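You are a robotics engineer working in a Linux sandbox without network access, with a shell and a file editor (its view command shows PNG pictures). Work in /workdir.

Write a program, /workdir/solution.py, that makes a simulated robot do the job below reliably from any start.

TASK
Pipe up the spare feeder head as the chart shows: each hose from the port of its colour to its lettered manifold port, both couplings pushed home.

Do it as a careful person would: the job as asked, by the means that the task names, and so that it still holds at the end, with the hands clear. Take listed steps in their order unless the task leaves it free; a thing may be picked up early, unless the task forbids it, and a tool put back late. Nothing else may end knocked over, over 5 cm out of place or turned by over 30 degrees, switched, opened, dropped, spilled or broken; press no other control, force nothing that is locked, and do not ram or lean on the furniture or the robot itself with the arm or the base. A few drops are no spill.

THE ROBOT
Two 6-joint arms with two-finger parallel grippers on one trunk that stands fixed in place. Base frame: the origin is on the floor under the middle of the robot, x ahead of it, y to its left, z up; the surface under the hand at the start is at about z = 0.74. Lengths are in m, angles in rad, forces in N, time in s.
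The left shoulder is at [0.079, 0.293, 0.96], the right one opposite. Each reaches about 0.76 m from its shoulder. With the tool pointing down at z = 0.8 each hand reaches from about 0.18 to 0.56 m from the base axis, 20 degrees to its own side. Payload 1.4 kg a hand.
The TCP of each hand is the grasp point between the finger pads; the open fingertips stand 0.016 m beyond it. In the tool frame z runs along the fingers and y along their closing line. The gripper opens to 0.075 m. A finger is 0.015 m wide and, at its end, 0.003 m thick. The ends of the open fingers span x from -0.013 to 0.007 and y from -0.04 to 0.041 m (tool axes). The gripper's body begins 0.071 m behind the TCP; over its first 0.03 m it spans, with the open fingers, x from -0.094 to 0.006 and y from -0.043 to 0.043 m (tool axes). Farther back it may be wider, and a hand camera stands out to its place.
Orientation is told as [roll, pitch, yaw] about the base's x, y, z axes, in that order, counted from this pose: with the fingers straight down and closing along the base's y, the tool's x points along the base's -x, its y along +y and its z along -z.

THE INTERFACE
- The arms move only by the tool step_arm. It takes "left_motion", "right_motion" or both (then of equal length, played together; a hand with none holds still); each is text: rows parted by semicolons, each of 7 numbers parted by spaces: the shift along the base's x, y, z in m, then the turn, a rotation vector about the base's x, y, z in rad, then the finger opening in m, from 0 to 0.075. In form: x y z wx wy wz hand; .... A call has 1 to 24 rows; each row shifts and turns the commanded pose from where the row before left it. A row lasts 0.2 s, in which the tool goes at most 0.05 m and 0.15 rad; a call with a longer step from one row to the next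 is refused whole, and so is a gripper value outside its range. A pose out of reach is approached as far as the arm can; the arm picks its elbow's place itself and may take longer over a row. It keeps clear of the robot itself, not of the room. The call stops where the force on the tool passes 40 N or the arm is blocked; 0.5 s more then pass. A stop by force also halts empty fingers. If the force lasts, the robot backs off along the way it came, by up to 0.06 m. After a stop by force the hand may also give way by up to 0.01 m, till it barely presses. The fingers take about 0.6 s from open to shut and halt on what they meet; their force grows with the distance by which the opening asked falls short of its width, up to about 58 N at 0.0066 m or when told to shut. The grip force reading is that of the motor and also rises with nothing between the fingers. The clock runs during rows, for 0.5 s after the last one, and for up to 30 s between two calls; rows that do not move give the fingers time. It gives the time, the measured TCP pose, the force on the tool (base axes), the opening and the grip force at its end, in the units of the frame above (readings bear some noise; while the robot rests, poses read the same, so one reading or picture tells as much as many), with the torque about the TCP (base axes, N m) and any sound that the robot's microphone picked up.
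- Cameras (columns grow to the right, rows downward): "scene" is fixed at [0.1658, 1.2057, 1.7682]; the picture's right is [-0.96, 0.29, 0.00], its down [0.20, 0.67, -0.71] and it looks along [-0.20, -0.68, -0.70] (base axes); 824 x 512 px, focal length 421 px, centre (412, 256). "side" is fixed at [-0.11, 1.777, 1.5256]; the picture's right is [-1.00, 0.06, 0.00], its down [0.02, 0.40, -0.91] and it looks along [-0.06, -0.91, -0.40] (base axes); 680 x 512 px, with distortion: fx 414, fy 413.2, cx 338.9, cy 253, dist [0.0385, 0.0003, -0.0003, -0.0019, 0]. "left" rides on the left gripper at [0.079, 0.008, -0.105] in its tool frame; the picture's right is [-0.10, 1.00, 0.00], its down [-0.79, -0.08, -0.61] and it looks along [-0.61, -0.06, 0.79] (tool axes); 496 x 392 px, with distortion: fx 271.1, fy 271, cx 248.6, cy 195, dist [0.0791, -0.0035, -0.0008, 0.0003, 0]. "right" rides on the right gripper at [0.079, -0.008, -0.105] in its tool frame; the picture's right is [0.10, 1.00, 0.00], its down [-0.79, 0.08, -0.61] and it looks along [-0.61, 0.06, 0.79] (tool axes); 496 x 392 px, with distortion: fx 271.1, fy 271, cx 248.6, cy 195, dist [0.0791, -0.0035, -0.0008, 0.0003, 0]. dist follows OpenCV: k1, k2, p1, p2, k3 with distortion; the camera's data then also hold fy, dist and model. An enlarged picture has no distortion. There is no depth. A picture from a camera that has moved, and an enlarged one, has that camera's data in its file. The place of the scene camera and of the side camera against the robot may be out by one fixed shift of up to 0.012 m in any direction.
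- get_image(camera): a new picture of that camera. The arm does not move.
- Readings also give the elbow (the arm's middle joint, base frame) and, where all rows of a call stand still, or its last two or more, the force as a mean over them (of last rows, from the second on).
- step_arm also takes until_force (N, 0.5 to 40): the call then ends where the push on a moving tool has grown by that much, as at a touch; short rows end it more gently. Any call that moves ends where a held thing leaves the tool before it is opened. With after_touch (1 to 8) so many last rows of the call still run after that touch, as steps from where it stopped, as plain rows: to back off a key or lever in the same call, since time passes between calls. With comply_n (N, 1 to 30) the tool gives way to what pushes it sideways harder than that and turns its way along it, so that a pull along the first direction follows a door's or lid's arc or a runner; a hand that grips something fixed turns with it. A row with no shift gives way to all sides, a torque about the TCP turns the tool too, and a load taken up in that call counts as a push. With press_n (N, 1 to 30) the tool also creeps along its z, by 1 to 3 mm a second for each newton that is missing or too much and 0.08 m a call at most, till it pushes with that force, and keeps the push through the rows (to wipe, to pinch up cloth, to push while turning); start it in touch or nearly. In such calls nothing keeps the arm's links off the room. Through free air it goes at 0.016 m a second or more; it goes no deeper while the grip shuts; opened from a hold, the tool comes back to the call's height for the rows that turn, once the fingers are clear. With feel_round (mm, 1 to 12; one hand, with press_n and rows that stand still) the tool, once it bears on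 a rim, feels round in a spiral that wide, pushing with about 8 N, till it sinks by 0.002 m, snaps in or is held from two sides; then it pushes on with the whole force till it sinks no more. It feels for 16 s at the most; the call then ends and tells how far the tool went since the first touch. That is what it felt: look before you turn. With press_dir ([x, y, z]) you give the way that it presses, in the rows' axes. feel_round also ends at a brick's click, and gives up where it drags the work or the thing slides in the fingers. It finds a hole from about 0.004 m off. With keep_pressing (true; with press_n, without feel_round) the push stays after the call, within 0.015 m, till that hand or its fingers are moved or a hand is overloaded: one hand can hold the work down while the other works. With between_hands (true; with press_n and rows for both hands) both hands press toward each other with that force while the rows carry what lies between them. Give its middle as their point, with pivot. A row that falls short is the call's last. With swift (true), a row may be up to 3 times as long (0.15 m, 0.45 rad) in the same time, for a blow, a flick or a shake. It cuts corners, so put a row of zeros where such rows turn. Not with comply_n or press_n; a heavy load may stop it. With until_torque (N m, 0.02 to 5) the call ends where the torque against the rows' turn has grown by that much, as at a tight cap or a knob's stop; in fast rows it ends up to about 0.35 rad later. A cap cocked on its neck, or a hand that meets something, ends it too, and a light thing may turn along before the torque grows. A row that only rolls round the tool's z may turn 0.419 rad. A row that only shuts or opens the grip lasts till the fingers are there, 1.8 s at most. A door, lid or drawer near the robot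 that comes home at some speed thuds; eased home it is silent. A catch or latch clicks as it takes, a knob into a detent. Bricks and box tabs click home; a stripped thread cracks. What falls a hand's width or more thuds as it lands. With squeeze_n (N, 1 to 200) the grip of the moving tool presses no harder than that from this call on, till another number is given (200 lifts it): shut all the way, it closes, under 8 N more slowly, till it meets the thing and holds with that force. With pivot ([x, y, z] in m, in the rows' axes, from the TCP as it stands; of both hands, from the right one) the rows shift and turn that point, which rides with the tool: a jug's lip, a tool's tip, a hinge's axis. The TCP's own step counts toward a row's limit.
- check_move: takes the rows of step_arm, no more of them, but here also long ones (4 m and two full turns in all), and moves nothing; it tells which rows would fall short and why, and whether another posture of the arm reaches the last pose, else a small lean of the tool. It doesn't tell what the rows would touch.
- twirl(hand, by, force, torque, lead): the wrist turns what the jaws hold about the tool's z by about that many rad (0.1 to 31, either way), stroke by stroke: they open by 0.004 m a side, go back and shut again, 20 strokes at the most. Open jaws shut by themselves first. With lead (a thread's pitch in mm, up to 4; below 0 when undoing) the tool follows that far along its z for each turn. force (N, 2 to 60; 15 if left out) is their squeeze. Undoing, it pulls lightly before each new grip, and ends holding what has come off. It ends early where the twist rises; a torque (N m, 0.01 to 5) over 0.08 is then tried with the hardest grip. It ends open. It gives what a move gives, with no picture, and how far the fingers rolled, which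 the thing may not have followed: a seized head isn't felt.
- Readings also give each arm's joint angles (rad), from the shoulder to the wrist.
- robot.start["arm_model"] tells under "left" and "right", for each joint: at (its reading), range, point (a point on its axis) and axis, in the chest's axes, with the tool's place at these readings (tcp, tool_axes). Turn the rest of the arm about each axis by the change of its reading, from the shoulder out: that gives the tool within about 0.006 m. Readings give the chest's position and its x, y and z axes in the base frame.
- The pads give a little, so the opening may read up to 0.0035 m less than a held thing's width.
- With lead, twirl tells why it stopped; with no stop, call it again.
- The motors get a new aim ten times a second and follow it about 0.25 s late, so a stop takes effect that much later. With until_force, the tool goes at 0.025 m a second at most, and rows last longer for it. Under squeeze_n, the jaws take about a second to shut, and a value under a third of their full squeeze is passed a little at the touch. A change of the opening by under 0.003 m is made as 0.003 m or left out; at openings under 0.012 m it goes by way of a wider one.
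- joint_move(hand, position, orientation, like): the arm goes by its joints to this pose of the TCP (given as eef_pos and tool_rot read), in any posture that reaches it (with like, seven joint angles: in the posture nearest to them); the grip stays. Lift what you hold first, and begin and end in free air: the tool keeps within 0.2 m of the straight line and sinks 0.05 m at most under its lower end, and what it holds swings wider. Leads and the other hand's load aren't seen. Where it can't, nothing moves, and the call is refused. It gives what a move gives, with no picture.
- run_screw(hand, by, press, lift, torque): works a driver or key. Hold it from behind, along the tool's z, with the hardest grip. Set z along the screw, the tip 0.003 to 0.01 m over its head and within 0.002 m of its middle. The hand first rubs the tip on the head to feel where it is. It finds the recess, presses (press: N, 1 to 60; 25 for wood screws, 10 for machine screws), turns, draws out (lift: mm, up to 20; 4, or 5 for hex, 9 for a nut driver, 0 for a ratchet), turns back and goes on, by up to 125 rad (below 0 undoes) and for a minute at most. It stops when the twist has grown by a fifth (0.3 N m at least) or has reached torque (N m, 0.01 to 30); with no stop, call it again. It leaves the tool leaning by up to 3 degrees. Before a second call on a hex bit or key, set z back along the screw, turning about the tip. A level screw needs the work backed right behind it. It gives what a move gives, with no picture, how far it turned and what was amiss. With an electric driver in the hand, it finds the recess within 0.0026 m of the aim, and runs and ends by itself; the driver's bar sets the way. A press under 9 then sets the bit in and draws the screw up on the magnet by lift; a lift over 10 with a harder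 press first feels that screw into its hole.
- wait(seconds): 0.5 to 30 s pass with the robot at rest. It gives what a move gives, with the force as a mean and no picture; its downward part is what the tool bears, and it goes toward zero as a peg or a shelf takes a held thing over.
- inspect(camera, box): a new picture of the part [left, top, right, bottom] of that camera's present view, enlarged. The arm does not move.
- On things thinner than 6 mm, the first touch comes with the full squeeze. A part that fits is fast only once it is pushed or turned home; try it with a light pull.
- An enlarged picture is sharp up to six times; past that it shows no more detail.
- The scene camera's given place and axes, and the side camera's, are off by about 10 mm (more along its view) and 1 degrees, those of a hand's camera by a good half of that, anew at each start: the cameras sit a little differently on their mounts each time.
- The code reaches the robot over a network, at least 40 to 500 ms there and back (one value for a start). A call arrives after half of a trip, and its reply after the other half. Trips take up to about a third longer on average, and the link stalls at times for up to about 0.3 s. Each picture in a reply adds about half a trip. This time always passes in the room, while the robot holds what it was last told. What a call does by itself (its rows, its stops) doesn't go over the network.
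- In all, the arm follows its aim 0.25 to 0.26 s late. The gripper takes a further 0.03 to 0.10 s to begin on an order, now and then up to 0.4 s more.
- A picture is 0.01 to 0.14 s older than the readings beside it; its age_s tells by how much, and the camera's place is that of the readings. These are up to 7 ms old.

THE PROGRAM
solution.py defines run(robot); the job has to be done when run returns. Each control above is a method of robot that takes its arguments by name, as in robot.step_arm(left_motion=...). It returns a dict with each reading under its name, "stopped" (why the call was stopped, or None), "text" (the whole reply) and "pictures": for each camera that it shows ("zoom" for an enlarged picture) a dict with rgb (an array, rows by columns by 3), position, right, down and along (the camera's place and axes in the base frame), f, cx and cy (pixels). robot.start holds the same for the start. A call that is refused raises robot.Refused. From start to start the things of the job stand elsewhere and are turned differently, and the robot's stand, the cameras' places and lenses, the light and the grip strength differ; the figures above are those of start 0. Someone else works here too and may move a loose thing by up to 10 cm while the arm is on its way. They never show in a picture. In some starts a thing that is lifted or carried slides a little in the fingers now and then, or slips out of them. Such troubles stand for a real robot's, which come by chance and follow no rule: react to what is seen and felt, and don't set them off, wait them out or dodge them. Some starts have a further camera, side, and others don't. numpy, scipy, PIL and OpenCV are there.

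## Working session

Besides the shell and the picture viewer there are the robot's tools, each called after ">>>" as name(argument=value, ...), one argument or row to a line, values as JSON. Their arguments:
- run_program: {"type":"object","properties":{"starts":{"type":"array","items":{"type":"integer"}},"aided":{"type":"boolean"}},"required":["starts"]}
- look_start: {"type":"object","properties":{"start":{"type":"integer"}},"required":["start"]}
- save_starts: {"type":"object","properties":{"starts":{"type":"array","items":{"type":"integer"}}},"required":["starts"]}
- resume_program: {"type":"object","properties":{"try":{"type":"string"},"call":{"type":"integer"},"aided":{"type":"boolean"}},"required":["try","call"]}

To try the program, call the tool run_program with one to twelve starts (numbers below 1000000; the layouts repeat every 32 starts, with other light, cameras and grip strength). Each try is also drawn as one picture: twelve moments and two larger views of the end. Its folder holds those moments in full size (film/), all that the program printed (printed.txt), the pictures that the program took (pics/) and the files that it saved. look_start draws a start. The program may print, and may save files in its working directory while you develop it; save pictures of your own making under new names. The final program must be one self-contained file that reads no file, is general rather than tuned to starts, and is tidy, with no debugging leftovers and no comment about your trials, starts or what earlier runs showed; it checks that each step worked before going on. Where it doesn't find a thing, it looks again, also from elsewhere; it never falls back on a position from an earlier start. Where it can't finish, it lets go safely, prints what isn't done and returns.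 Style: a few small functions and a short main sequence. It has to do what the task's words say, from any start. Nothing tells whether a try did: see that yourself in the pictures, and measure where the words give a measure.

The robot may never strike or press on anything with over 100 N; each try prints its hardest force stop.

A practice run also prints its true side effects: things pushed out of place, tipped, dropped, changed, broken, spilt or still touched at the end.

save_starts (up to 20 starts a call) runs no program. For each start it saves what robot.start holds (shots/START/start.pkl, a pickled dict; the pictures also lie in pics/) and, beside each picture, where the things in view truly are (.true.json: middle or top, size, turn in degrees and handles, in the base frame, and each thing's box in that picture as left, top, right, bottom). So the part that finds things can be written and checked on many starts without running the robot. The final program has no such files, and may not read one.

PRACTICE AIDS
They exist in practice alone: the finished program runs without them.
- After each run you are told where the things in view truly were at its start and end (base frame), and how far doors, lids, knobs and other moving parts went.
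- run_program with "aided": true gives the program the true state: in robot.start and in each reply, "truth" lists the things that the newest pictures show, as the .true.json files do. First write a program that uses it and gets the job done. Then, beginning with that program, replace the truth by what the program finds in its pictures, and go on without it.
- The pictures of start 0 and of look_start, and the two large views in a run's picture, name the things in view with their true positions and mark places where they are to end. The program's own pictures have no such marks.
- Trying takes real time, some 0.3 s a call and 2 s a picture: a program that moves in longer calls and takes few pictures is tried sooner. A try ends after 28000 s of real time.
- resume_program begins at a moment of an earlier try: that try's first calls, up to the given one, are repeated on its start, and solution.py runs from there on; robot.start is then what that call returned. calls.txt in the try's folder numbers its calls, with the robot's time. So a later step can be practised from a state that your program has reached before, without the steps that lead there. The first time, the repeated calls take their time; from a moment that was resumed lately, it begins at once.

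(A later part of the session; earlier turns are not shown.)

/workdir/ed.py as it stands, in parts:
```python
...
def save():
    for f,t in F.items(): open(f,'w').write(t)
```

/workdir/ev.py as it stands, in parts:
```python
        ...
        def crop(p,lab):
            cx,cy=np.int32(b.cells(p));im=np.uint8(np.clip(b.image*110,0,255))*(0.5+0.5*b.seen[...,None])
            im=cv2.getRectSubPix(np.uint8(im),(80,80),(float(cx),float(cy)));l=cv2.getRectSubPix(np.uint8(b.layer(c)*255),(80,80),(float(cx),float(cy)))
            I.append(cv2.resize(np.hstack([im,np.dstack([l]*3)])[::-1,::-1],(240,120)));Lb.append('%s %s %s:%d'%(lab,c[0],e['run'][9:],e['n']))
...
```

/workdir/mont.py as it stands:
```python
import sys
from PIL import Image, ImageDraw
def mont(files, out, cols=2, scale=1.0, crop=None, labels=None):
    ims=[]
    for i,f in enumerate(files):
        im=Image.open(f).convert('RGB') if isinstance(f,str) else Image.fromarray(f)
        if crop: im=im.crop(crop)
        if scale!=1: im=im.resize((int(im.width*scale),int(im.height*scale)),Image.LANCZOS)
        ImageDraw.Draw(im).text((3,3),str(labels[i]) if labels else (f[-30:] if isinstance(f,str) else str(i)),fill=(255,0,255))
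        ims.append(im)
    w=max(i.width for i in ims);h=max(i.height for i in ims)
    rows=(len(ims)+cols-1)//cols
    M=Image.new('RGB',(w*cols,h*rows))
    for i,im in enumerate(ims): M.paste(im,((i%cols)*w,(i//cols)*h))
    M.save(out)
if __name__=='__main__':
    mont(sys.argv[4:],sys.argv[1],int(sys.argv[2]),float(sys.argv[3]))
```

>>> run_program(
  starts=[236,237,238,239,240,241,242,243,244,245,246,247],
)

```text
start 236: the program ran to its end; ended at 1518 s after 614 calls; force stops 0; side effects: none; picture: runs/047_start236/film.png
truly, at the start (base frame, m): green hose middle [0.321, 0.613, 0.744]; green coupling middle [0.441, 0.568, 0.748], turned -127.0 degrees; green coupling middle [0.406, 0.52, 0.748], turned -127.0 degrees; red hose middle [0.558, 0.447, 0.744]; red coupling middle [0.68, 0.483, 0.748], turned -88.0 degrees; red coupling middle [0.683, 0.423, 0.748], turned -88.0 degrees; blue hose middle [0.603, 0.157, 0.744]; blue coupling middle [0.643, 0.036, 0.748], turned -175.0 degrees; blue coupling middle [0.583, 0.031, 0.748], turned -175.0 degrees; yellow hose middle [0.508, -0.123, 0.744]; yellow coupling middle [0.622, -0.062, 0.748], turned -80.0 degrees; yellow coupling middle [0.632, -0.121, 0.748], turned -80.0 degrees; white hose middle [0.517, -0.269, 0.744]; white coupling middle [0.629, -0.208, 0.748], turned -75.0 degrees; white coupling middle [0.645, -0.266, 0.748], turned -75.0 degrees; end cone middle [0.483, -0.605, 0.751], turned -90.0 degrees
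truly, at the end (base frame, m): green hose middle [0.345, 0.034, 0.761]; green coupling middle [0.467, 0.083, 0.78], turned -90.0 degrees; green coupling middle [0.467, -0.012, 0.78], turned -90.0 degrees; red hose middle [0.356, 0.149, 0.761]; red coupling middle [0.467, 0.262, 0.78], turned -89.0 degrees; red coupling middle [0.467, 0.033, 0.78], turned -91.0 degrees; blue hose middle [0.356, 0.058, 0.764]; blue coupling middle [0.467, 0.173, 0.78], turned -90.0 degrees; blue coupling middle [0.467, -0.057, 0.78], turned -90.0 degrees; yellow hose middle [0.347, 0.281, 0.763]; yellow coupling middle [0.467, 0.357, 0.78], turned -89.0 degrees; yellow coupling middle [0.467, 0.218, 0.78], turned -90.0 degrees; white hose middle [0.35, 0.22, 0.761]; white coupling middle [0.466, 0.312, 0.78], turned -89.0 degrees; white coupling middle [0.467, 0.128, 0.78], turned -91.0 degrees; jogger pad middle [0.323, 0.685, 0.751], turned 0.0 degrees
All five hoses are piped up.

start 237: the program ran to its end; ended at 1286 s after 520 calls; force stops 0; side effects: none; picture: runs/047_start237/film.png
truly, at the start (base frame, m): green hose middle [0.518, 0.552, 0.744]; green coupling middle [0.645, 0.55, 0.748], turned -105.0 degrees; green coupling middle [0.63, 0.492, 0.748], turned -105.0 degrees; red hose middle [0.307, 0.285, 0.744]; red coupling middle [0.418, 0.347, 0.748], turned -75.0 degrees; red coupling middle [0.434, 0.29, 0.748], turned -75.0 degrees; blue hose middle [0.622, 0.194, 0.744]; blue coupling middle [0.653, 0.071, 0.748], turned -180.0 degrees; blue coupling middle [0.593, 0.07, 0.748], turned -180.0 degrees; yellow hose middle [0.505, -0.141, 0.747]; yellow coupling middle [0.612, -0.065, 0.748], turned -77.0 degrees; yellow coupling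 middle [0.625, -0.124, 0.748], turned -77.0 degrees; white hose middle [0.453, -0.16, 0.744]; white coupling middle [0.58, -0.17, 0.749], turned -108.0 degrees; white coupling middle [0.561, -0.227, 0.748], turned -108.0 degrees; end cone middle [0.483, -0.605, 0.751], turned -90.0 degrees
truly, at the end (base frame, m): green hose middle [0.345, 0.035, 0.762]; green coupling middle [0.467, 0.083, 0.78], turned -90.0 degrees; green coupling middle [0.467, -0.012, 0.78], turned -90.0 degrees; red hose middle [0.357, 0.149, 0.76]; red coupling middle [0.467, 0.262, 0.78], turned -90.0 degrees; red coupling middle [0.467, 0.033, 0.78], turned -90.0 degrees; blue hose middle [0.356, 0.058, 0.762]; blue coupling middle [0.467, 0.172, 0.78], turned -90.0 degrees; blue coupling middle [0.467, -0.057, 0.78], turned -90.0 degrees; yellow hose middle [0.349, 0.301, 0.766]; yellow coupling middle [0.467, 0.218, 0.78], turned 90.0 degrees; yellow coupling middle [0.467, 0.357, 0.78], turned 90.0 degrees; white hose middle [0.35, 0.22, 0.761]; white coupling middle [0.467, 0.312, 0.78], turned -90.0 degrees; white coupling middle [0.467, 0.128, 0.78], turned -90.0 degrees; jogger pad middle [0.323, 0.685, 0.751], turned 0.0 degrees
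All five hoses are piped up.

start 238: the program ran to its end; ended at 1115 s after 503 calls; force stops 0; side effects: none; picture: runs/047_start238/film.png
truly, at the start (base frame, m): green hose middle [0.401, 0.536, 0.744]; green coupling middle [0.525, 0.569, 0.748], turned -89.0 degrees; green coupling middle [0.526, 0.509, 0.748], turned -89.0 degrees; red hose middle [0.295, 0.355, 0.744]; red coupling middle [0.422, 0.363, 0.748], turned -100.0 degrees; red coupling middle [0.412, 0.304, 0.748], turned -100.0 degrees; blue hose middle [0.625, 0.293, 0.744]; blue coupling middle [0.651, 0.168, 0.748], turned 178.0 degrees; blue coupling middle [0.591, 0.169, 0.748], turned 178.0 degrees; yellow hose middle [0.34, -0.166, 0.744]; yellow coupling middle [0.442, -0.09, 0.748], turned -67.0 degrees; yellow coupling middle [0.465, -0.145, 0.748], turned -67.0 degrees; white hose middle [0.569, -0.217, 0.744]; white coupling middle [0.673, -0.143, 0.748], turned -68.0 degrees; white coupling middle [0.695, -0.199, 0.748], turned -68.0 degrees; end cone middle [0.483, -0.605, 0.751], turned -90.0 degrees
truly, at the end (base frame, m): green hose middle [0.345, 0.038, 0.762]; green coupling middle [0.467, 0.083, 0.78], turned -90.0 degrees; green coupling middle [0.467, -0.012, 0.78], turned -90.0 degrees; red hose middle [0.357, 0.149, 0.761]; red coupling middle [0.467, 0.262, 0.78], turned -89.0 degrees; red coupling middle [0.467, 0.033, 0.78], turned -90.0 degrees; blue hose middle [0.356, 0.058, 0.765]; blue coupling middle [0.467, 0.173, 0.78], turned -90.0 degrees; blue coupling middle [0.467, -0.057, 0.78], turned -91.0 degrees; yellow hose middle [0.347, 0.287, 0.762]; yellow coupling middle [0.467, 0.358, 0.78], turned -90.0 degrees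; yellow coupling middle [0.467, 0.218, 0.78], turned -90.0 degrees; white hose middle [0.35, 0.22, 0.761]; white coupling middle [0.467, 0.312, 0.78], turned -89.0 degrees; white coupling middle [0.467, 0.128, 0.78], turned -91.0 degrees; jogger pad middle [0.323, 0.685, 0.751], turned 0.0 degrees
All five hoses are piped up.

start 239: the program ran to its end; ended at 1469 s after 665 calls; force stops 0; side effects: none; picture: runs/047_start239/film.png
truly, at the start (base frame, m): green hose middle [0.545, 0.533, 0.744]; green coupling middle [0.666, 0.575, 0.748], turned -84.0 degrees; green coupling middle [0.672, 0.516, 0.748], turned -84.0 degrees; red hose middle [0.54, 0.387, 0.747]; red coupling middle [0.62, 0.357, 0.748], turned -80.0 degrees; red coupling middle [0.63, 0.298, 0.748], turned -81.0 degrees; blue hose middle [0.605, 0.183, 0.744]; blue coupling middle [0.642, 0.061, 0.748], turned -177.0 degrees; blue coupling middle [0.582, 0.057, 0.748], turned -177.0 degrees; yellow hose middle [0.512, -0.07, 0.781]; yellow coupling middle [0.615, -0.016, 0.749], turned -87.0 degrees; yellow coupling middle [0.625, -0.078, 0.751], turned -83.0 degrees; white hose middle [0.429, -0.205, 0.744]; white coupling middle [0.544, -0.15, 0.748], turned -78.0 degrees; white coupling middle [0.557, -0.208, 0.748], turned -78.0 degrees; end cone middle [0.483, -0.605, 0.751], turned -90.0 degrees
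truly, at the end (base frame, m): green hose middle [0.345, 0.035, 0.762]; green coupling middle [0.467, 0.083, 0.78], turned -90.0 degrees; green coupling middle [0.467, -0.012, 0.78], turned -90.0 degrees; red hose middle [0.379, 0.125, 0.761]; red coupling middle [0.467, 0.033, 0.78], turned 90.0 degrees; red coupling middle [0.467, 0.263, 0.78], turned 90.0 degrees; blue hose middle [0.356, 0.057, 0.762]; blue coupling middle [0.467, -0.057, 0.78], turned -90.0 degrees; yellow hose middle [0.355, 0.314, 0.791]; yellow coupling middle [0.467, 0.357, 0.78], turned -82.0 degrees; yellow coupling middle [0.467, 0.218, 0.78], turned -90.0 degrees; white hose middle [0.351, 0.22, 0.761]; white coupling middle [0.467, 0.312, 0.78], turned -89.0 degrees; white coupling middle [0.467, 0.128, 0.78], turned -90.0 degrees; jogger pad middle [0.323, 0.685, 0.751], turned 0.0 degrees; thumb nut middle [0.388, 0.646, 0.748], turned -90.0 degrees
All five hoses are piped up.

start 240: the program ran to its end; ended at 1472 s after 595 calls; force stops 0; side effects: none; picture: runs/047_start240/film.png
truly, at the start (base frame, m): green hose middle [0.361, 0.475, 0.744]; green coupling middle [0.459, 0.556, 0.748], turned -64.0 degrees; green coupling middle [0.486, 0.502, 0.748], turned -64.0 degrees; red hose middle [0.542, 0.399, 0.744]; red coupling middle [0.67, 0.396, 0.748], turned -105.0 degrees; red coupling middle [0.654, 0.338, 0.748], turned -105.0 degrees; blue hose middle [0.596, 0.177, 0.744]; blue coupling middle [0.645, 0.061, 0.748], turned -168.0 degrees; blue coupling middle [0.587, 0.048, 0.748], turned -168.0 degrees; yellow hose middle [0.321, -0.211, 0.744]; yellow coupling middle [0.441, -0.167, 0.748], turned -84.0 degrees; yellow coupling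 middle [0.447, -0.226, 0.749], turned -83.0 degrees; white hose middle [0.494, -0.231, 0.744]; white coupling middle [0.62, -0.209, 0.748], turned -93.0 degrees; white coupling middle [0.616, -0.269, 0.748], turned -93.0 degrees; end cone middle [0.483, -0.655, 0.751], turned -90.0 degrees
truly, at the end (base frame, m): green hose middle [0.344, -0.015, 0.774]; green coupling middle [0.467, -0.062, 0.78], turned 90.0 degrees; green coupling middle [0.467, 0.033, 0.78], turned 90.0 degrees; red hose middle [0.356, 0.098, 0.761]; red coupling middle [0.467, 0.212, 0.78], turned -89.0 degrees; red coupling middle [0.467, -0.017, 0.78], turned -90.0 degrees; blue hose middle [0.356, 0.009, 0.765]; blue coupling middle [0.467, 0.122, 0.78], turned -89.0 degrees; blue coupling middle [0.467, -0.107, 0.78], turned -90.0 degrees; yellow hose middle [0.347, 0.238, 0.762]; yellow coupling middle [0.467, 0.308, 0.78], turned -89.0 degrees; yellow coupling middle [0.467, 0.168, 0.78], turned -90.0 degrees; white hose middle [0.351, 0.169, 0.761]; white coupling middle [0.467, 0.262, 0.78], turned -89.0 degrees; white coupling middle [0.467, 0.078, 0.78], turned -90.0 degrees; jogger pad middle [0.323, 0.635, 0.751], turned 0.0 degrees
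All five hoses are piped up.

start 241: the program ran to its end; ended at 1156 s after 523 calls; force stops 0; side effects: none; picture: runs/047_start241/film.png
truly, at the start (base frame, m): green hose middle [0.552, 0.428, 0.744]; green coupling middle [0.668, 0.48, 0.748], turned -80.0 degrees; green coupling middle [0.679, 0.421, 0.748], turned -80.0 degrees; red hose middle [0.552, 0.4, 0.749]; red coupling middle [0.669, 0.367, 0.748], turned -110.0 degrees; red coupling middle [0.65, 0.314, 0.748], turned -109.0 degrees; blue hose middle [0.636, 0.265, 0.745]; blue coupling middle [0.663, 0.166, 0.748], turned 168.0 degrees; blue coupling middle [0.604, 0.178, 0.748], turned 168.0 degrees; yellow hose middle [0.391, -0.102, 0.745]; yellow coupling middle [0.526, -0.093, 0.748], turned -101.0 degrees; yellow coupling middle [0.493, -0.182, 0.749], turned -110.0 degrees; white hose middle [0.509, -0.169, 0.744]; white coupling middle [0.637, -0.173, 0.748], turned -104.0 degrees; white coupling middle [0.62, -0.231, 0.748], turned -106.0 degrees; end cone middle [0.483, -0.605, 0.751], turned -90.0 degrees
truly, at the end (base frame, m): green hose middle [0.345, 0.035, 0.763]; green coupling middle [0.467, 0.083, 0.78], turned -90.0 degrees; green coupling middle [0.467, -0.012, 0.78], turned -90.0 degrees; red hose middle [0.359, 0.157, 0.761]; red coupling middle [0.467, 0.262, 0.78], turned -89.0 degrees; red coupling middle [0.467, 0.033, 0.78], turned -90.0 degrees; blue hose middle [0.375, 0.07, 0.766]; blue coupling middle [0.467, 0.172, 0.78], turned -89.0 degrees; blue coupling middle [0.467, -0.057, 0.78], turned -90.0 degrees; yellow hose middle [0.347, 0.286, 0.762]; yellow coupling middle [0.467, 0.357, 0.78], turned -89.0 degrees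; yellow coupling middle [0.467, 0.217, 0.78], turned -90.0 degrees; white hose middle [0.351, 0.22, 0.761]; white coupling middle [0.467, 0.312, 0.78], turned -90.0 degrees; white coupling middle [0.467, 0.127, 0.78], turned -90.0 degrees; jogger pad middle [0.323, 0.685, 0.751], turned 0.0 degrees
All five hoses are piped up.

start 242: the program ran to its end; ended at 1216 s after 591 calls; force stops 0; side effects: none; picture: runs/047_start242/film.png
truly, at the start (base frame, m): green hose middle [0.32, 0.558, 0.744]; green coupling middle [0.446, 0.576, 0.748], turned -95.0 degrees; green coupling middle [0.44, 0.516, 0.748], turned -95.0 degrees; red hose middle [0.488, 0.375, 0.76]; red coupling middle [0.602, 0.421, 0.749], turned -82.0 degrees; red coupling middle [0.61, 0.363, 0.749], turned -80.0 degrees; blue hose middle [0.594, 0.197, 0.744]; blue coupling middle [0.663, 0.105, 0.748], turned -140.0 degrees; blue coupling middle [0.617, 0.067, 0.748], turned -140.0 degrees; yellow hose middle [0.498, -0.122, 0.744]; yellow coupling middle [0.629, -0.12, 0.748], turned -108.0 degrees; yellow coupling middle [0.61, -0.177, 0.748], turned -108.0 degrees; white hose middle [0.444, -0.269, 0.744]; white coupling middle [0.563, -0.223, 0.748], turned -82.0 degrees; white coupling middle [0.571, -0.282, 0.748], turned -82.0 degrees; end cone middle [0.483, -0.605, 0.751], turned -90.0 degrees
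truly, at the end (base frame, m): green hose middle [0.345, 0.035, 0.763]; green coupling middle [0.467, 0.082, 0.779], turned -89.0 degrees; green coupling middle [0.467, -0.013, 0.78], turned -90.0 degrees; red hose middle [0.414, 0.163, 0.767]; red coupling middle [0.467, 0.262, 0.78], turned -88.0 degrees; red coupling middle [0.467, 0.033, 0.78], turned -90.0 degrees; blue hose middle [0.359, 0.047, 0.765]; blue coupling middle [0.467, -0.057, 0.78], turned 90.0 degrees; blue coupling middle [0.467, 0.172, 0.78], turned 90.0 degrees; yellow hose middle [0.347, 0.28, 0.763]; yellow coupling middle [0.467, 0.357, 0.78], turned -89.0 degrees; yellow coupling middle [0.467, 0.217, 0.78], turned -90.0 degrees; white hose middle [0.35, 0.22, 0.761]; white coupling middle [0.467, 0.312, 0.78], turned -89.0 degrees; white coupling middle [0.467, 0.128, 0.78], turned -90.0 degrees; jogger pad middle [0.323, 0.685, 0.751], turned 0.0 degrees
All five hoses are piped up.

start 243: the program ran to its end; ended at 1145 s after 527 calls; force stops 0; side effects: none; picture: runs/047_start243/film.png
truly, at the start (base frame, m): green hose middle [0.521, 0.469, 0.744]; green coupling middle [0.612, 0.558, 0.748], turned -59.0 degrees; green coupling middle [0.643, 0.506, 0.748], turned -59.0 degrees; red hose middle [0.482, 0.374, 0.761]; red coupling middle [0.593, 0.422, 0.749], turned -78.0 degrees; red coupling middle [0.607, 0.363, 0.749], turned -77.0 degrees; blue hose middle [0.596, 0.219, 0.744]; blue coupling middle [0.642, 0.1, 0.748], turned -172.0 degrees; blue coupling middle [0.582, 0.091, 0.748], turned -171.0 degrees; yellow hose middle [0.417, -0.115, 0.744]; yellow coupling middle [0.544, -0.125, 0.748], turned -108.0 degrees; yellow coupling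 middle [0.525, -0.182, 0.748], turned -108.0 degrees; white hose middle [0.491, -0.247, 0.744]; white coupling middle [0.603, -0.186, 0.748], turned -75.0 degrees; white coupling middle [0.619, -0.244, 0.748], turned -75.0 degrees; jogger pad middle [0.323, 0.685, 0.751], turned 0.0 degrees
truly, at the end (base frame, m): green hose middle [0.344, 0.038, 0.767]; green coupling middle [0.467, 0.083, 0.78], turned -90.0 degrees; green coupling middle [0.467, -0.013, 0.78], turned -89.0 degrees; red hose middle [0.356, 0.146, 0.763]; red coupling middle [0.467, 0.262, 0.78], turned -88.0 degrees; red coupling middle [0.467, 0.033, 0.78], turned -90.0 degrees; blue hose middle [0.356, 0.058, 0.765]; blue coupling middle [0.467, 0.172, 0.78], turned -89.0 degrees; blue coupling middle [0.467, -0.057, 0.78], turned -90.0 degrees; yellow hose middle [0.347, 0.286, 0.762]; yellow coupling middle [0.467, 0.357, 0.78], turned -89.0 degrees; yellow coupling middle [0.467, 0.218, 0.78], turned -90.0 degrees; white hose middle [0.35, 0.219, 0.761]; white coupling middle [0.467, 0.312, 0.78], turned -89.0 degrees; white coupling middle [0.467, 0.128, 0.78], turned -90.0 degrees; jogger pad middle [0.323, 0.685, 0.751], turned 0.0 degrees
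All five hoses are piped up.

start 244: the program ran to its end; ended at 2384 s after 1092 calls; force stops 0; side effects: none; picture: runs/047_start244/film.png
truly, at the start (base frame, m): green hose middle [0.388, 0.595, 0.744]; green coupling middle [0.514, 0.564, 0.748], turned -123.0 degrees; green coupling middle [0.481, 0.513, 0.748], turned -123.0 degrees; red hose middle [0.489, 0.395, 0.744]; red coupling middle [0.586, 0.431, 0.748], turned -58.0 degrees; red coupling middle [0.618, 0.38, 0.748], turned -58.0 degrees; blue hose middle [0.594, 0.14, 0.744]; blue coupling middle [0.651, 0.032, 0.748], turned -158.0 degrees; blue coupling middle [0.595, 0.009, 0.748], turned -158.0 degrees; yellow hose middle [0.509, -0.099, 0.778]; yellow coupling middle [0.621, -0.078, 0.75], turned -109.0 degrees; yellow coupling middle [0.613, -0.15, 0.751], turned -111.0 degrees; white hose middle [0.407, -0.221, 0.744]; white coupling middle [0.534, -0.225, 0.748], turned -106.0 degrees; white coupling middle [0.518, -0.283, 0.748], turned -106.0 degrees; end cone middle [0.483, -0.605, 0.751], turned -90.0 degrees
truly, at the end (base frame, m): green hose middle [0.345, 0.026, 0.765]; green coupling middle [0.467, 0.083, 0.78], turned -90.0 degrees; green coupling middle [0.467, -0.012, 0.78], turned -90.0 degrees; red hose middle [0.373, 0.129, 0.763]; red coupling middle [0.467, 0.033, 0.78], turned 90.0 degrees; red coupling middle [0.467, 0.263, 0.78], turned 90.0 degrees; blue hose middle [0.357, 0.063, 0.765]; blue coupling middle [0.467, 0.172, 0.78], turned -89.0 degrees; blue coupling middle [0.467, -0.057, 0.78], turned -90.0 degrees; yellow hose middle [0.353, 0.285, 0.809]; yellow coupling middle [0.467, 0.358, 0.78], turned -90.0 degrees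; yellow coupling middle [0.467, 0.218, 0.78], turned -89.0 degrees; white hose middle [0.35, 0.22, 0.763]; white coupling middle [0.467, 0.312, 0.78], turned -89.0 degrees; white coupling middle [0.467, 0.128, 0.78], turned -90.0 degrees; jogger pad middle [0.323, 0.685, 0.751], turned 0.0 degrees
All five hoses are piped up.

start 245: the program ran to its end; ended at 1163 s after 539 calls; force stops 0; side effects: none; picture: runs/047_start245/film.png
truly, at the start (base frame, m): green hose middle [0.328, 0.552, 0.744]; green coupling middle [0.445, 0.604, 0.748], turned -80.0 degrees; green coupling middle [0.455, 0.545, 0.748], turned -80.0 degrees; red hose middle [0.327, 0.461, 0.744]; red coupling middle [0.453, 0.482, 0.748], turned -95.0 degrees; red coupling middle [0.448, 0.422, 0.748], turned -94.0 degrees; blue hose middle [0.59, 0.115, 0.744]; blue coupling middle [0.647, 0.013, 0.748], turned -150.0 degrees; blue coupling middle [0.595, -0.018, 0.748], turned -150.0 degrees; yellow hose middle [0.455, -0.146, 0.744]; yellow coupling middle [0.581, -0.121, 0.748], turned -92.0 degrees; yellow coupling middle [0.578, -0.181, 0.748], turned -92.0 degrees; white hose middle [0.312, -0.257, 0.744]; white coupling middle [0.429, -0.206, 0.748], turned -80.0 degrees; white coupling middle [0.44, -0.265, 0.748], turned -80.0 degrees; end cone middle [0.483, -0.605, 0.751], turned -90.0 degrees
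truly, at the end (base frame, m): green hose middle [0.345, 0.037, 0.764]; green coupling middle [0.467, 0.083, 0.78], turned -90.0 degrees; green coupling middle [0.467, -0.012, 0.78], turned -91.0 degrees; red hose middle [0.357, 0.149, 0.761]; red coupling middle [0.467, 0.262, 0.78], turned -89.0 degrees; red coupling middle [0.467, 0.033, 0.78], turned -91.0 degrees; blue hose middle [0.358, 0.068, 0.764]; blue coupling middle [0.467, 0.172, 0.78], turned -90.0 degrees; blue coupling middle [0.467, -0.057, 0.78], turned -91.0 degrees; yellow hose middle [0.347, 0.288, 0.762]; yellow coupling middle [0.467, 0.357, 0.78], turned -90.0 degrees; yellow coupling middle [0.467, 0.218, 0.78], turned -90.0 degrees; white hose middle [0.351, 0.22, 0.761]; white coupling middle [0.467, 0.312, 0.78], turned -89.0 degrees; white coupling middle [0.467, 0.128, 0.78], turned -91.0 degrees; jogger pad middle [0.323, 0.685, 0.751], turned 0.0 degrees
All five hoses are piped up.

start 246: the program ran to its end; ended at 1239 s after 546 calls; force stops 0; side effects: none; picture: runs/047_start246/film.png
truly, at the start (base frame, m): green hose middle [0.571, 0.575, 0.744]; green coupling middle [0.7, 0.552, 0.748], turned -123.0 degrees; green coupling middle [0.668, 0.502, 0.748], turned -123.0 degrees; red hose middle [0.513, 0.398, 0.749]; red coupling middle [0.611, 0.374, 0.749], turned -87.0 degrees; red coupling middle [0.612, 0.311, 0.749], turned -90.0 degrees; blue hose middle [0.613, 0.239, 0.744]; blue coupling middle [0.661, 0.121, 0.748], turned -172.0 degrees; blue coupling middle [0.602, 0.112, 0.748], turned -172.0 degrees; yellow hose middle [0.535, -0.129, 0.744]; yellow coupling middle [0.635, -0.044, 0.748], turned -62.0 degrees; yellow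 coupling middle [0.653, -0.095, 0.748], turned -58.0 degrees; white hose middle [0.607, -0.277, 0.746]; white coupling middle [0.714, -0.216, 0.748], turned 127.0 degrees; white coupling middle [0.722, -0.247, 0.751], turned 96.0 degrees; end cone middle [0.483, -0.605, 0.751], turned -90.0 degrees
truly, at the end (base frame, m): green hose middle [0.346, 0.019, 0.762]; green coupling middle [0.467, 0.082, 0.78], turned -89.0 degrees; green coupling middle [0.467, -0.013, 0.78], turned -90.0 degrees; red hose middle [0.367, 0.167, 0.763]; red coupling middle [0.467, 0.262, 0.78], turned -89.0 degrees; red coupling middle [0.467, 0.032, 0.779], turned -90.0 degrees; blue hose middle [0.357, 0.057, 0.762]; blue coupling middle [0.467, 0.172, 0.78], turned -90.0 degrees; blue coupling middle [0.467, -0.057, 0.78], turned -90.0 degrees; yellow hose middle [0.347, 0.287, 0.763]; yellow coupling middle [0.467, 0.357, 0.78], turned -89.0 degrees; yellow coupling middle [0.467, 0.217, 0.78], turned -90.0 degrees; white hose middle [0.351, 0.22, 0.76]; white coupling middle [0.467, 0.312, 0.78], turned -89.0 degrees; white coupling middle [0.467, 0.128, 0.78], turned -90.0 degrees; jogger pad middle [0.323, 0.685, 0.751], turned 0.0 degrees
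All five hoses are piped up.

start 247: the program ran to its end; ended at 1155 s after 514 calls; force stops 0; side effects: none; picture: runs/047_start247/film.png
truly, at the start (base frame, m): green hose middle [0.474, 0.445, 0.744]; green coupling middle [0.563, 0.535, 0.748], turned -59.0 degrees; green coupling middle [0.595, 0.484, 0.748], turned -58.0 degrees; red hose middle [0.344, 0.368, 0.745]; red coupling middle [0.458, 0.433, 0.749], turned -74.0 degrees; red coupling middle [0.472, 0.355, 0.748], turned -81.0 degrees; blue hose middle [0.62, 0.097, 0.744]; blue coupling middle [0.655, -0.026, 0.748], turned -178.0 degrees; blue coupling middle [0.595, -0.028, 0.748], turned -178.0 degrees; yellow hose middle [0.496, -0.225, 0.747]; yellow coupling middle [0.614, -0.174, 0.748], turned -85.0 degrees; yellow coupling middle [0.619, -0.234, 0.748], turned -85.0 degrees; white hose middle [0.382, -0.22, 0.744]; white coupling middle [0.507, -0.193, 0.748], turned -92.0 degrees; white coupling middle [0.505, -0.253, 0.748], turned -92.0 degrees; jogger pad middle [0.323, 0.635, 0.751], turned 0.0 degrees
truly, at the end (base frame, m): green hose middle [0.345, -0.016, 0.763]; green coupling middle [0.467, 0.033, 0.78], turned -90.0 degrees; green coupling middle [0.467, -0.062, 0.78], turned -90.0 degrees; red hose middle [0.361, 0.08, 0.759]; red coupling middle [0.467, 0.212, 0.78], turned -89.0 degrees; red coupling middle [0.467, -0.018, 0.78], turned -89.0 degrees; blue hose middle [0.361, 0.026, 0.765]; blue coupling middle [0.467, 0.123, 0.78], turned -90.0 degrees; blue coupling middle [0.467, -0.107, 0.78], turned -91.0 degrees; yellow hose middle [0.347, 0.231, 0.763]; yellow coupling middle [0.467, 0.308, 0.78], turned -90.0 degrees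; yellow coupling middle [0.467, 0.168, 0.78], turned -90.0 degrees; white hose middle [0.35, 0.17, 0.761]; white coupling middle [0.467, 0.263, 0.78], turned -89.0 degrees; white coupling middle [0.467, 0.078, 0.78], turned -90.0 degrees; jogger pad middle [0.323, 0.635, 0.751], turned 0.0 degrees
All five hoses are piped up.
```

View /workdir/runs/047_start239/film.png

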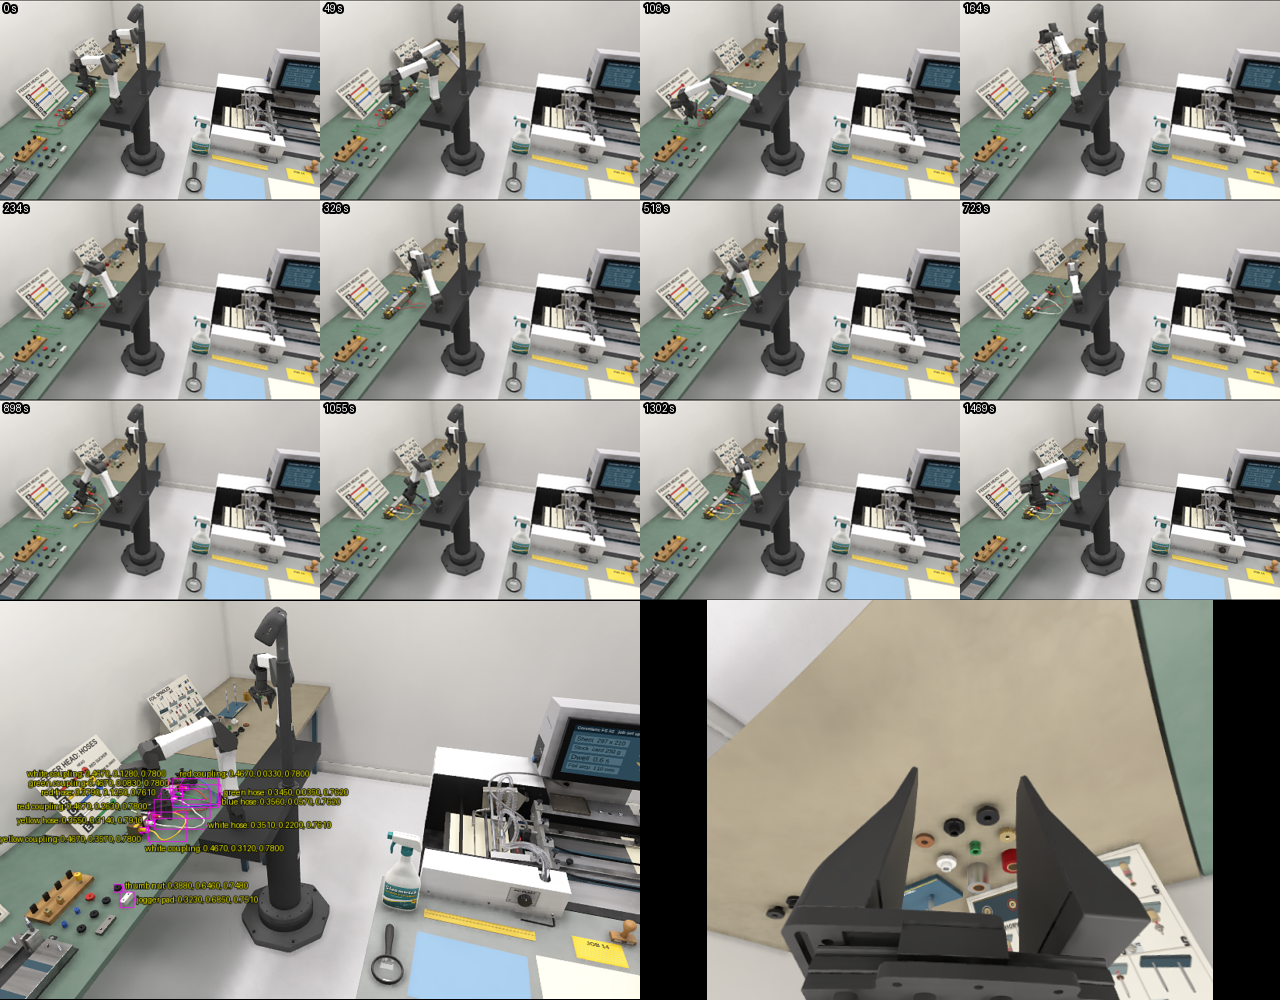

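```bash
cd /workdir; ls runs/047_start239; ls runs/047_start239/pics | tail -8; ls runs/047_start239/film; tail -60 runs/047_start239/calls.txt | cut -c1-100 | head -5; cat mf.py
```

```text
calls.txt
film
film.png
pics
printed.txt
solution.py
604_zoom.json
604_zoom.png
623_left.json
623_left.png
625_left.json
625_left.png
633_zoom.json
633_zoom.png
00_0s.png
01_49s.png
02_106s.png
03_164s.png
04_234s.png
05_326s.png
06_518s.png
07_723s.png
08_898s.png
09_1055s.png
10_1302s.png
11_1469s.png
606 1344.8 s step_arm
607 1346.8 s step_arm
608 1349.3 s step_arm
609 1351.4 s step_arm
610 1352.5 s step_arm
import sys,glob,numpy as np
from PIL import Image
from mont import mont
I=[];Lb=[]
for a in sys.argv[3:]:
    r,c=a.split(':')
    for n in c.split(','):
        f=glob.glob('runs/%s/pics/%03d_*.png'%(r,int(n)))[0]
        I.append(np.array(Image.open(f).convert('RGB'))[::-1,::-1].copy());Lb.append(r.split('start')[-1]+':'+f.split('/')[-1][:-4])
mont(I,'v/a.png',int(sys.argv[1]),float(sys.argv[2]),labels=Lb)
```

```bash
cd /workdir; ls runs/047_start239/pics | grep png | tail -14 | tr '\n' ' '; python mf.py 2 1.4 047_start239:623,625,604,633; tail -32 runs/047_start239/calls.txt | cut -c1-60 | tr '\n' ';'; grep -ciE "snap|pop" runs/047_start239/calls.txt
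```

```text
498_left.png 511_zoom.png 525_zoom.png 543_left.png 545_left.png 554_zoom.png 573_left.png 575_left.png 590_left.png 592_left.png 604_zoom.png 623_left.png 625_left.png 633_zoom.png 634 1403.5 s step_arm;635 1405.5 s step_arm;636 1408.1 s step_arm;637 1410.1 s step_arm;638 1411.9 s step_arm;639 1415.5 s step_arm;640 1417.3 s step_arm;641 1418.5 s step_arm;642 1420.5 s step_arm;643 1423.1 s step_arm;644 1425.1 s step_arm;645 1426.3 s step_arm;646 1429.6 s step_arm;647 1431.4 s step_arm;648 1432.6 s step_arm;649 1434.6 s step_arm;650 1437.2 s step_arm;651 1439.2 s step_arm;652 1440.3 s step_arm;653 1443.5 s step_arm;654 1445.3 s step_arm;655 1447.3 s step_arm;656 1449.3 s step_arm;657 1451.9 s step_arm;658 1453.9 s step_arm;659 1455.1 s step_arm;660 1458.5 s step_arm;661 1460.1 s step_arm;662 1461.2 s step_arm;663 1463.2 s step_arm;664 1468.6 s step_arm;665 1469.4 s step_arm;0
```

View /workdir/v/a.png

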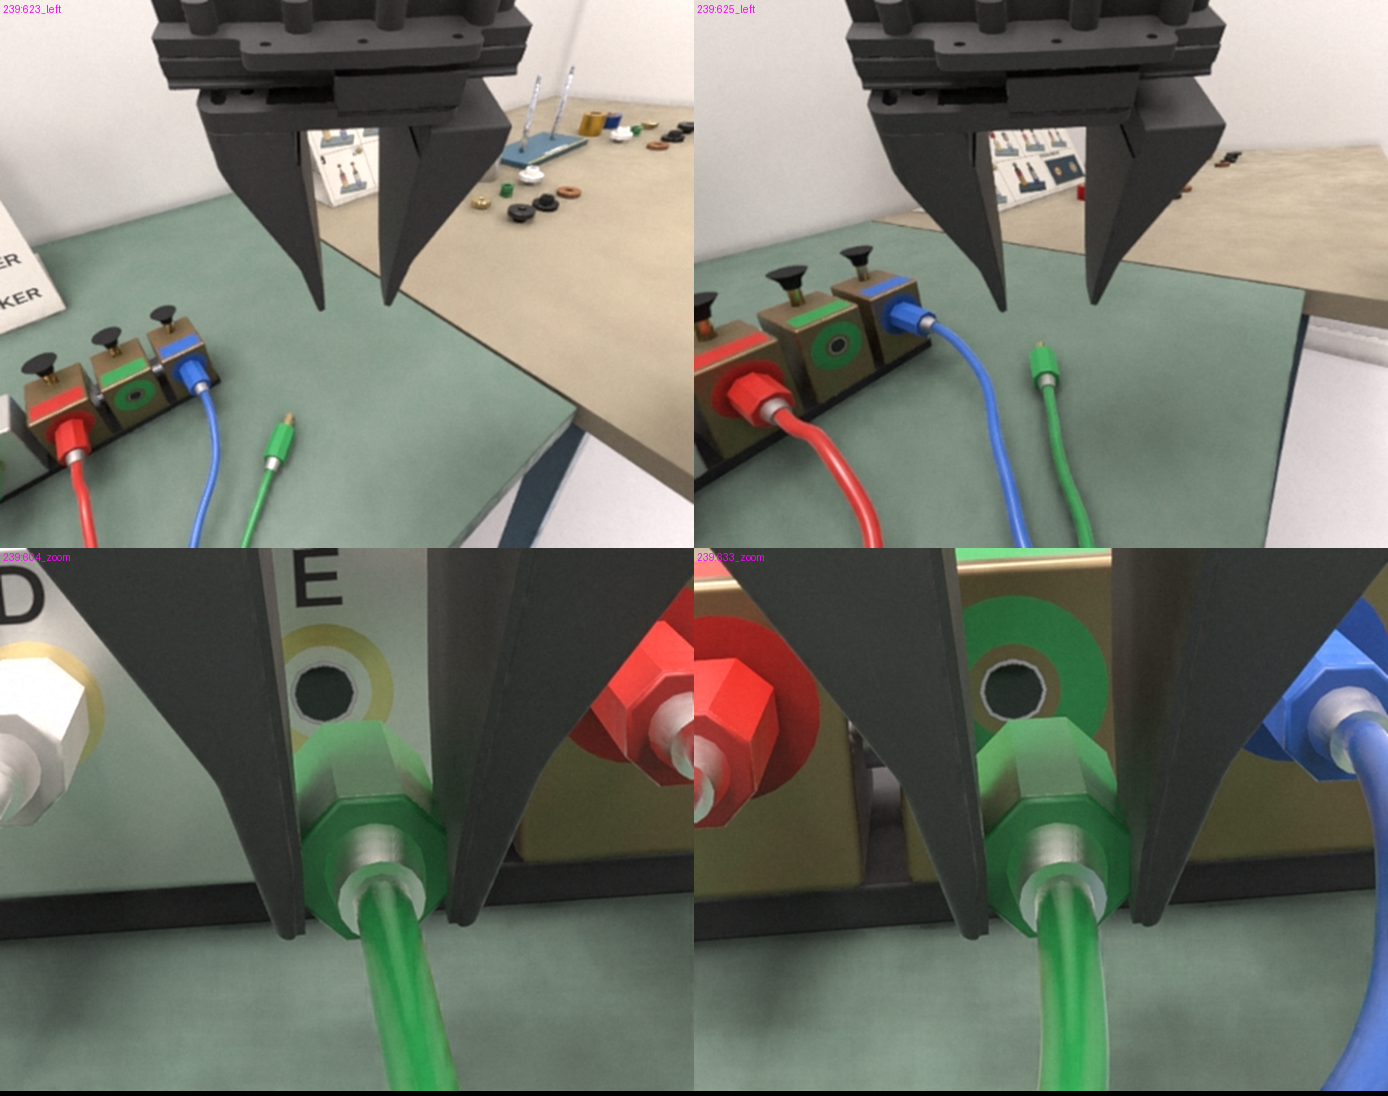

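```bash
cd /workdir; grep -vn step_arm runs/047_start239/calls.txt | tail -8; wc -l runs/047_start239/calls.txt; cat runs/047_start239/printed.txt; python mf.py 2 1.4 047_start239:573,575,590,592
```

```text
519:519 1161.4 s get_image
521:521 1167.0 s get_image
535:535 1208.2 s get_image
537:537 1212.9 s get_image
548:548 1240.7 s inspect
567:567 1266.9 s get_image
569:569 1270.2 s get_image
577:577 1295.4 s inspect
665 runs/047_start239/calls.txt
All five hoses are piped up.
```

View /workdir/v/a.png

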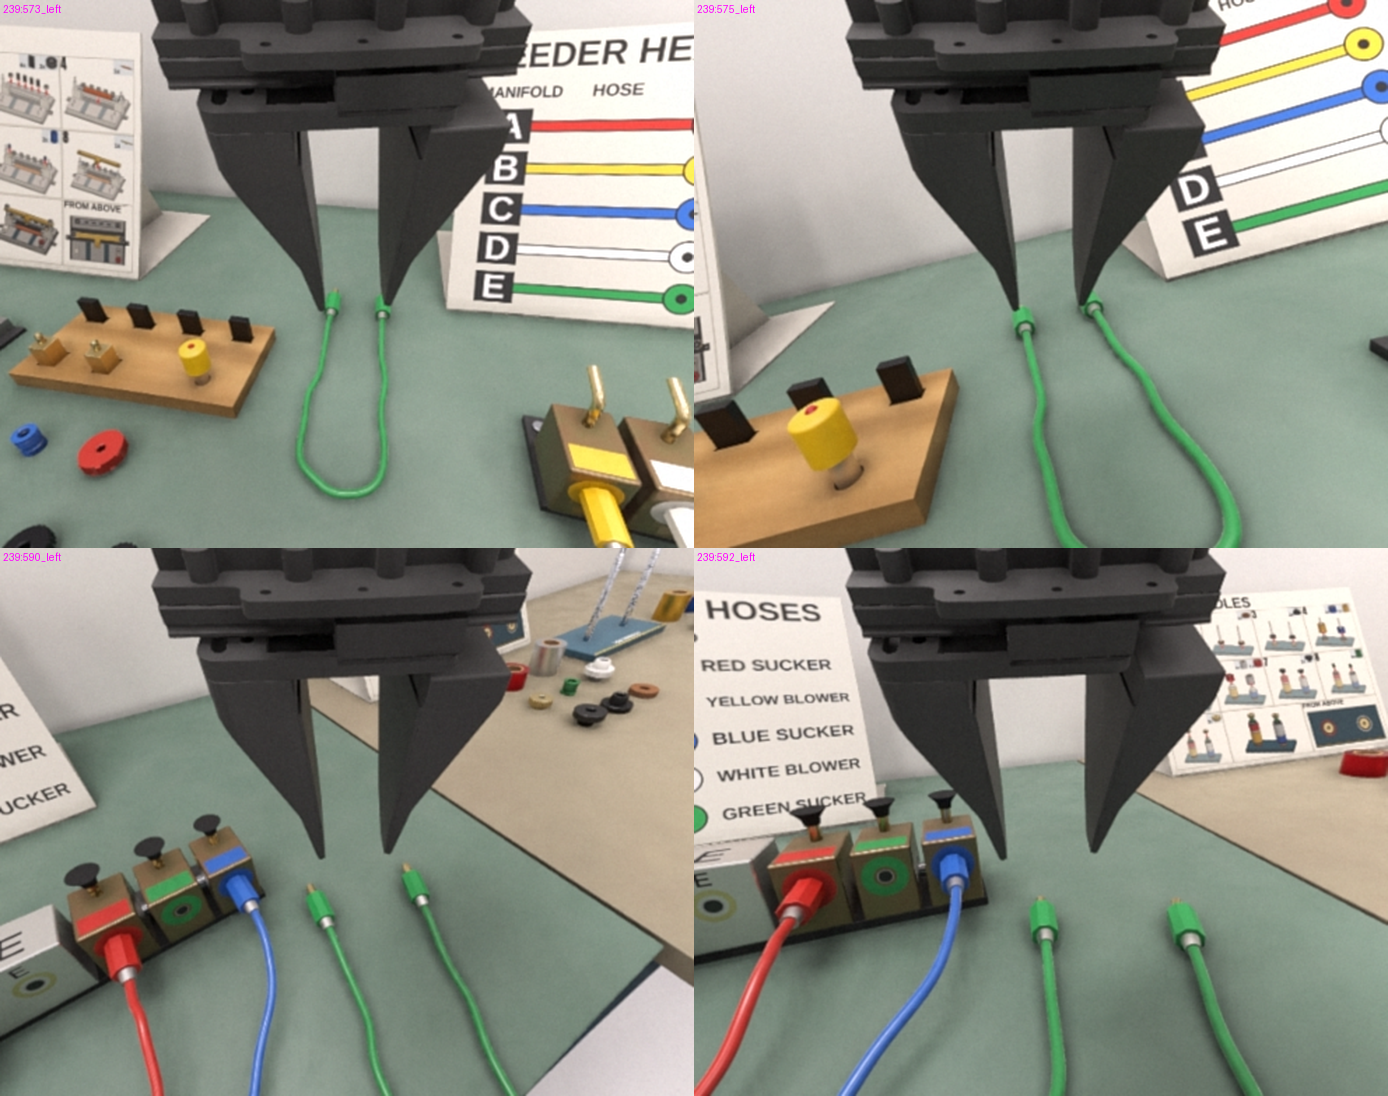

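```bash
cd /workdir; python -c "
from PIL import Image
import glob
ims=[]
for s in (239,238):
    f=sorted(glob.glob('runs/047_start%d/film/*.png'%s))[-1]; im=Image.open(f); print(f,im.size)
    w,h=im.size; ims.append(im.crop((int(w*.19),int(h*.40),int(w*.37),int(h*.64))).resize((750,620),Image.BICUBIC))
o=Image.new('RGB',(1500,620)); [o.paste(im,(750*i,0)) for i,im in enumerate(ims)]; o.save('v/b.png')"; ls runs/047_start239/pics | grep png | tail -22 | head -10 | tr '\n' ' '; python mf.py 2 1.4 047_start239:525,543,545,554
```

```text
runs/047_start239/film/11_1469s.png (640, 400)
runs/047_start238/film/11_1115s.png (640, 400)
420_left.png 431_zoom.png 450_left.png 452_left.png 462_zoom.png 480_left.png 482_left.png 496_left.png 498_left.png 511_zoom.png 
```

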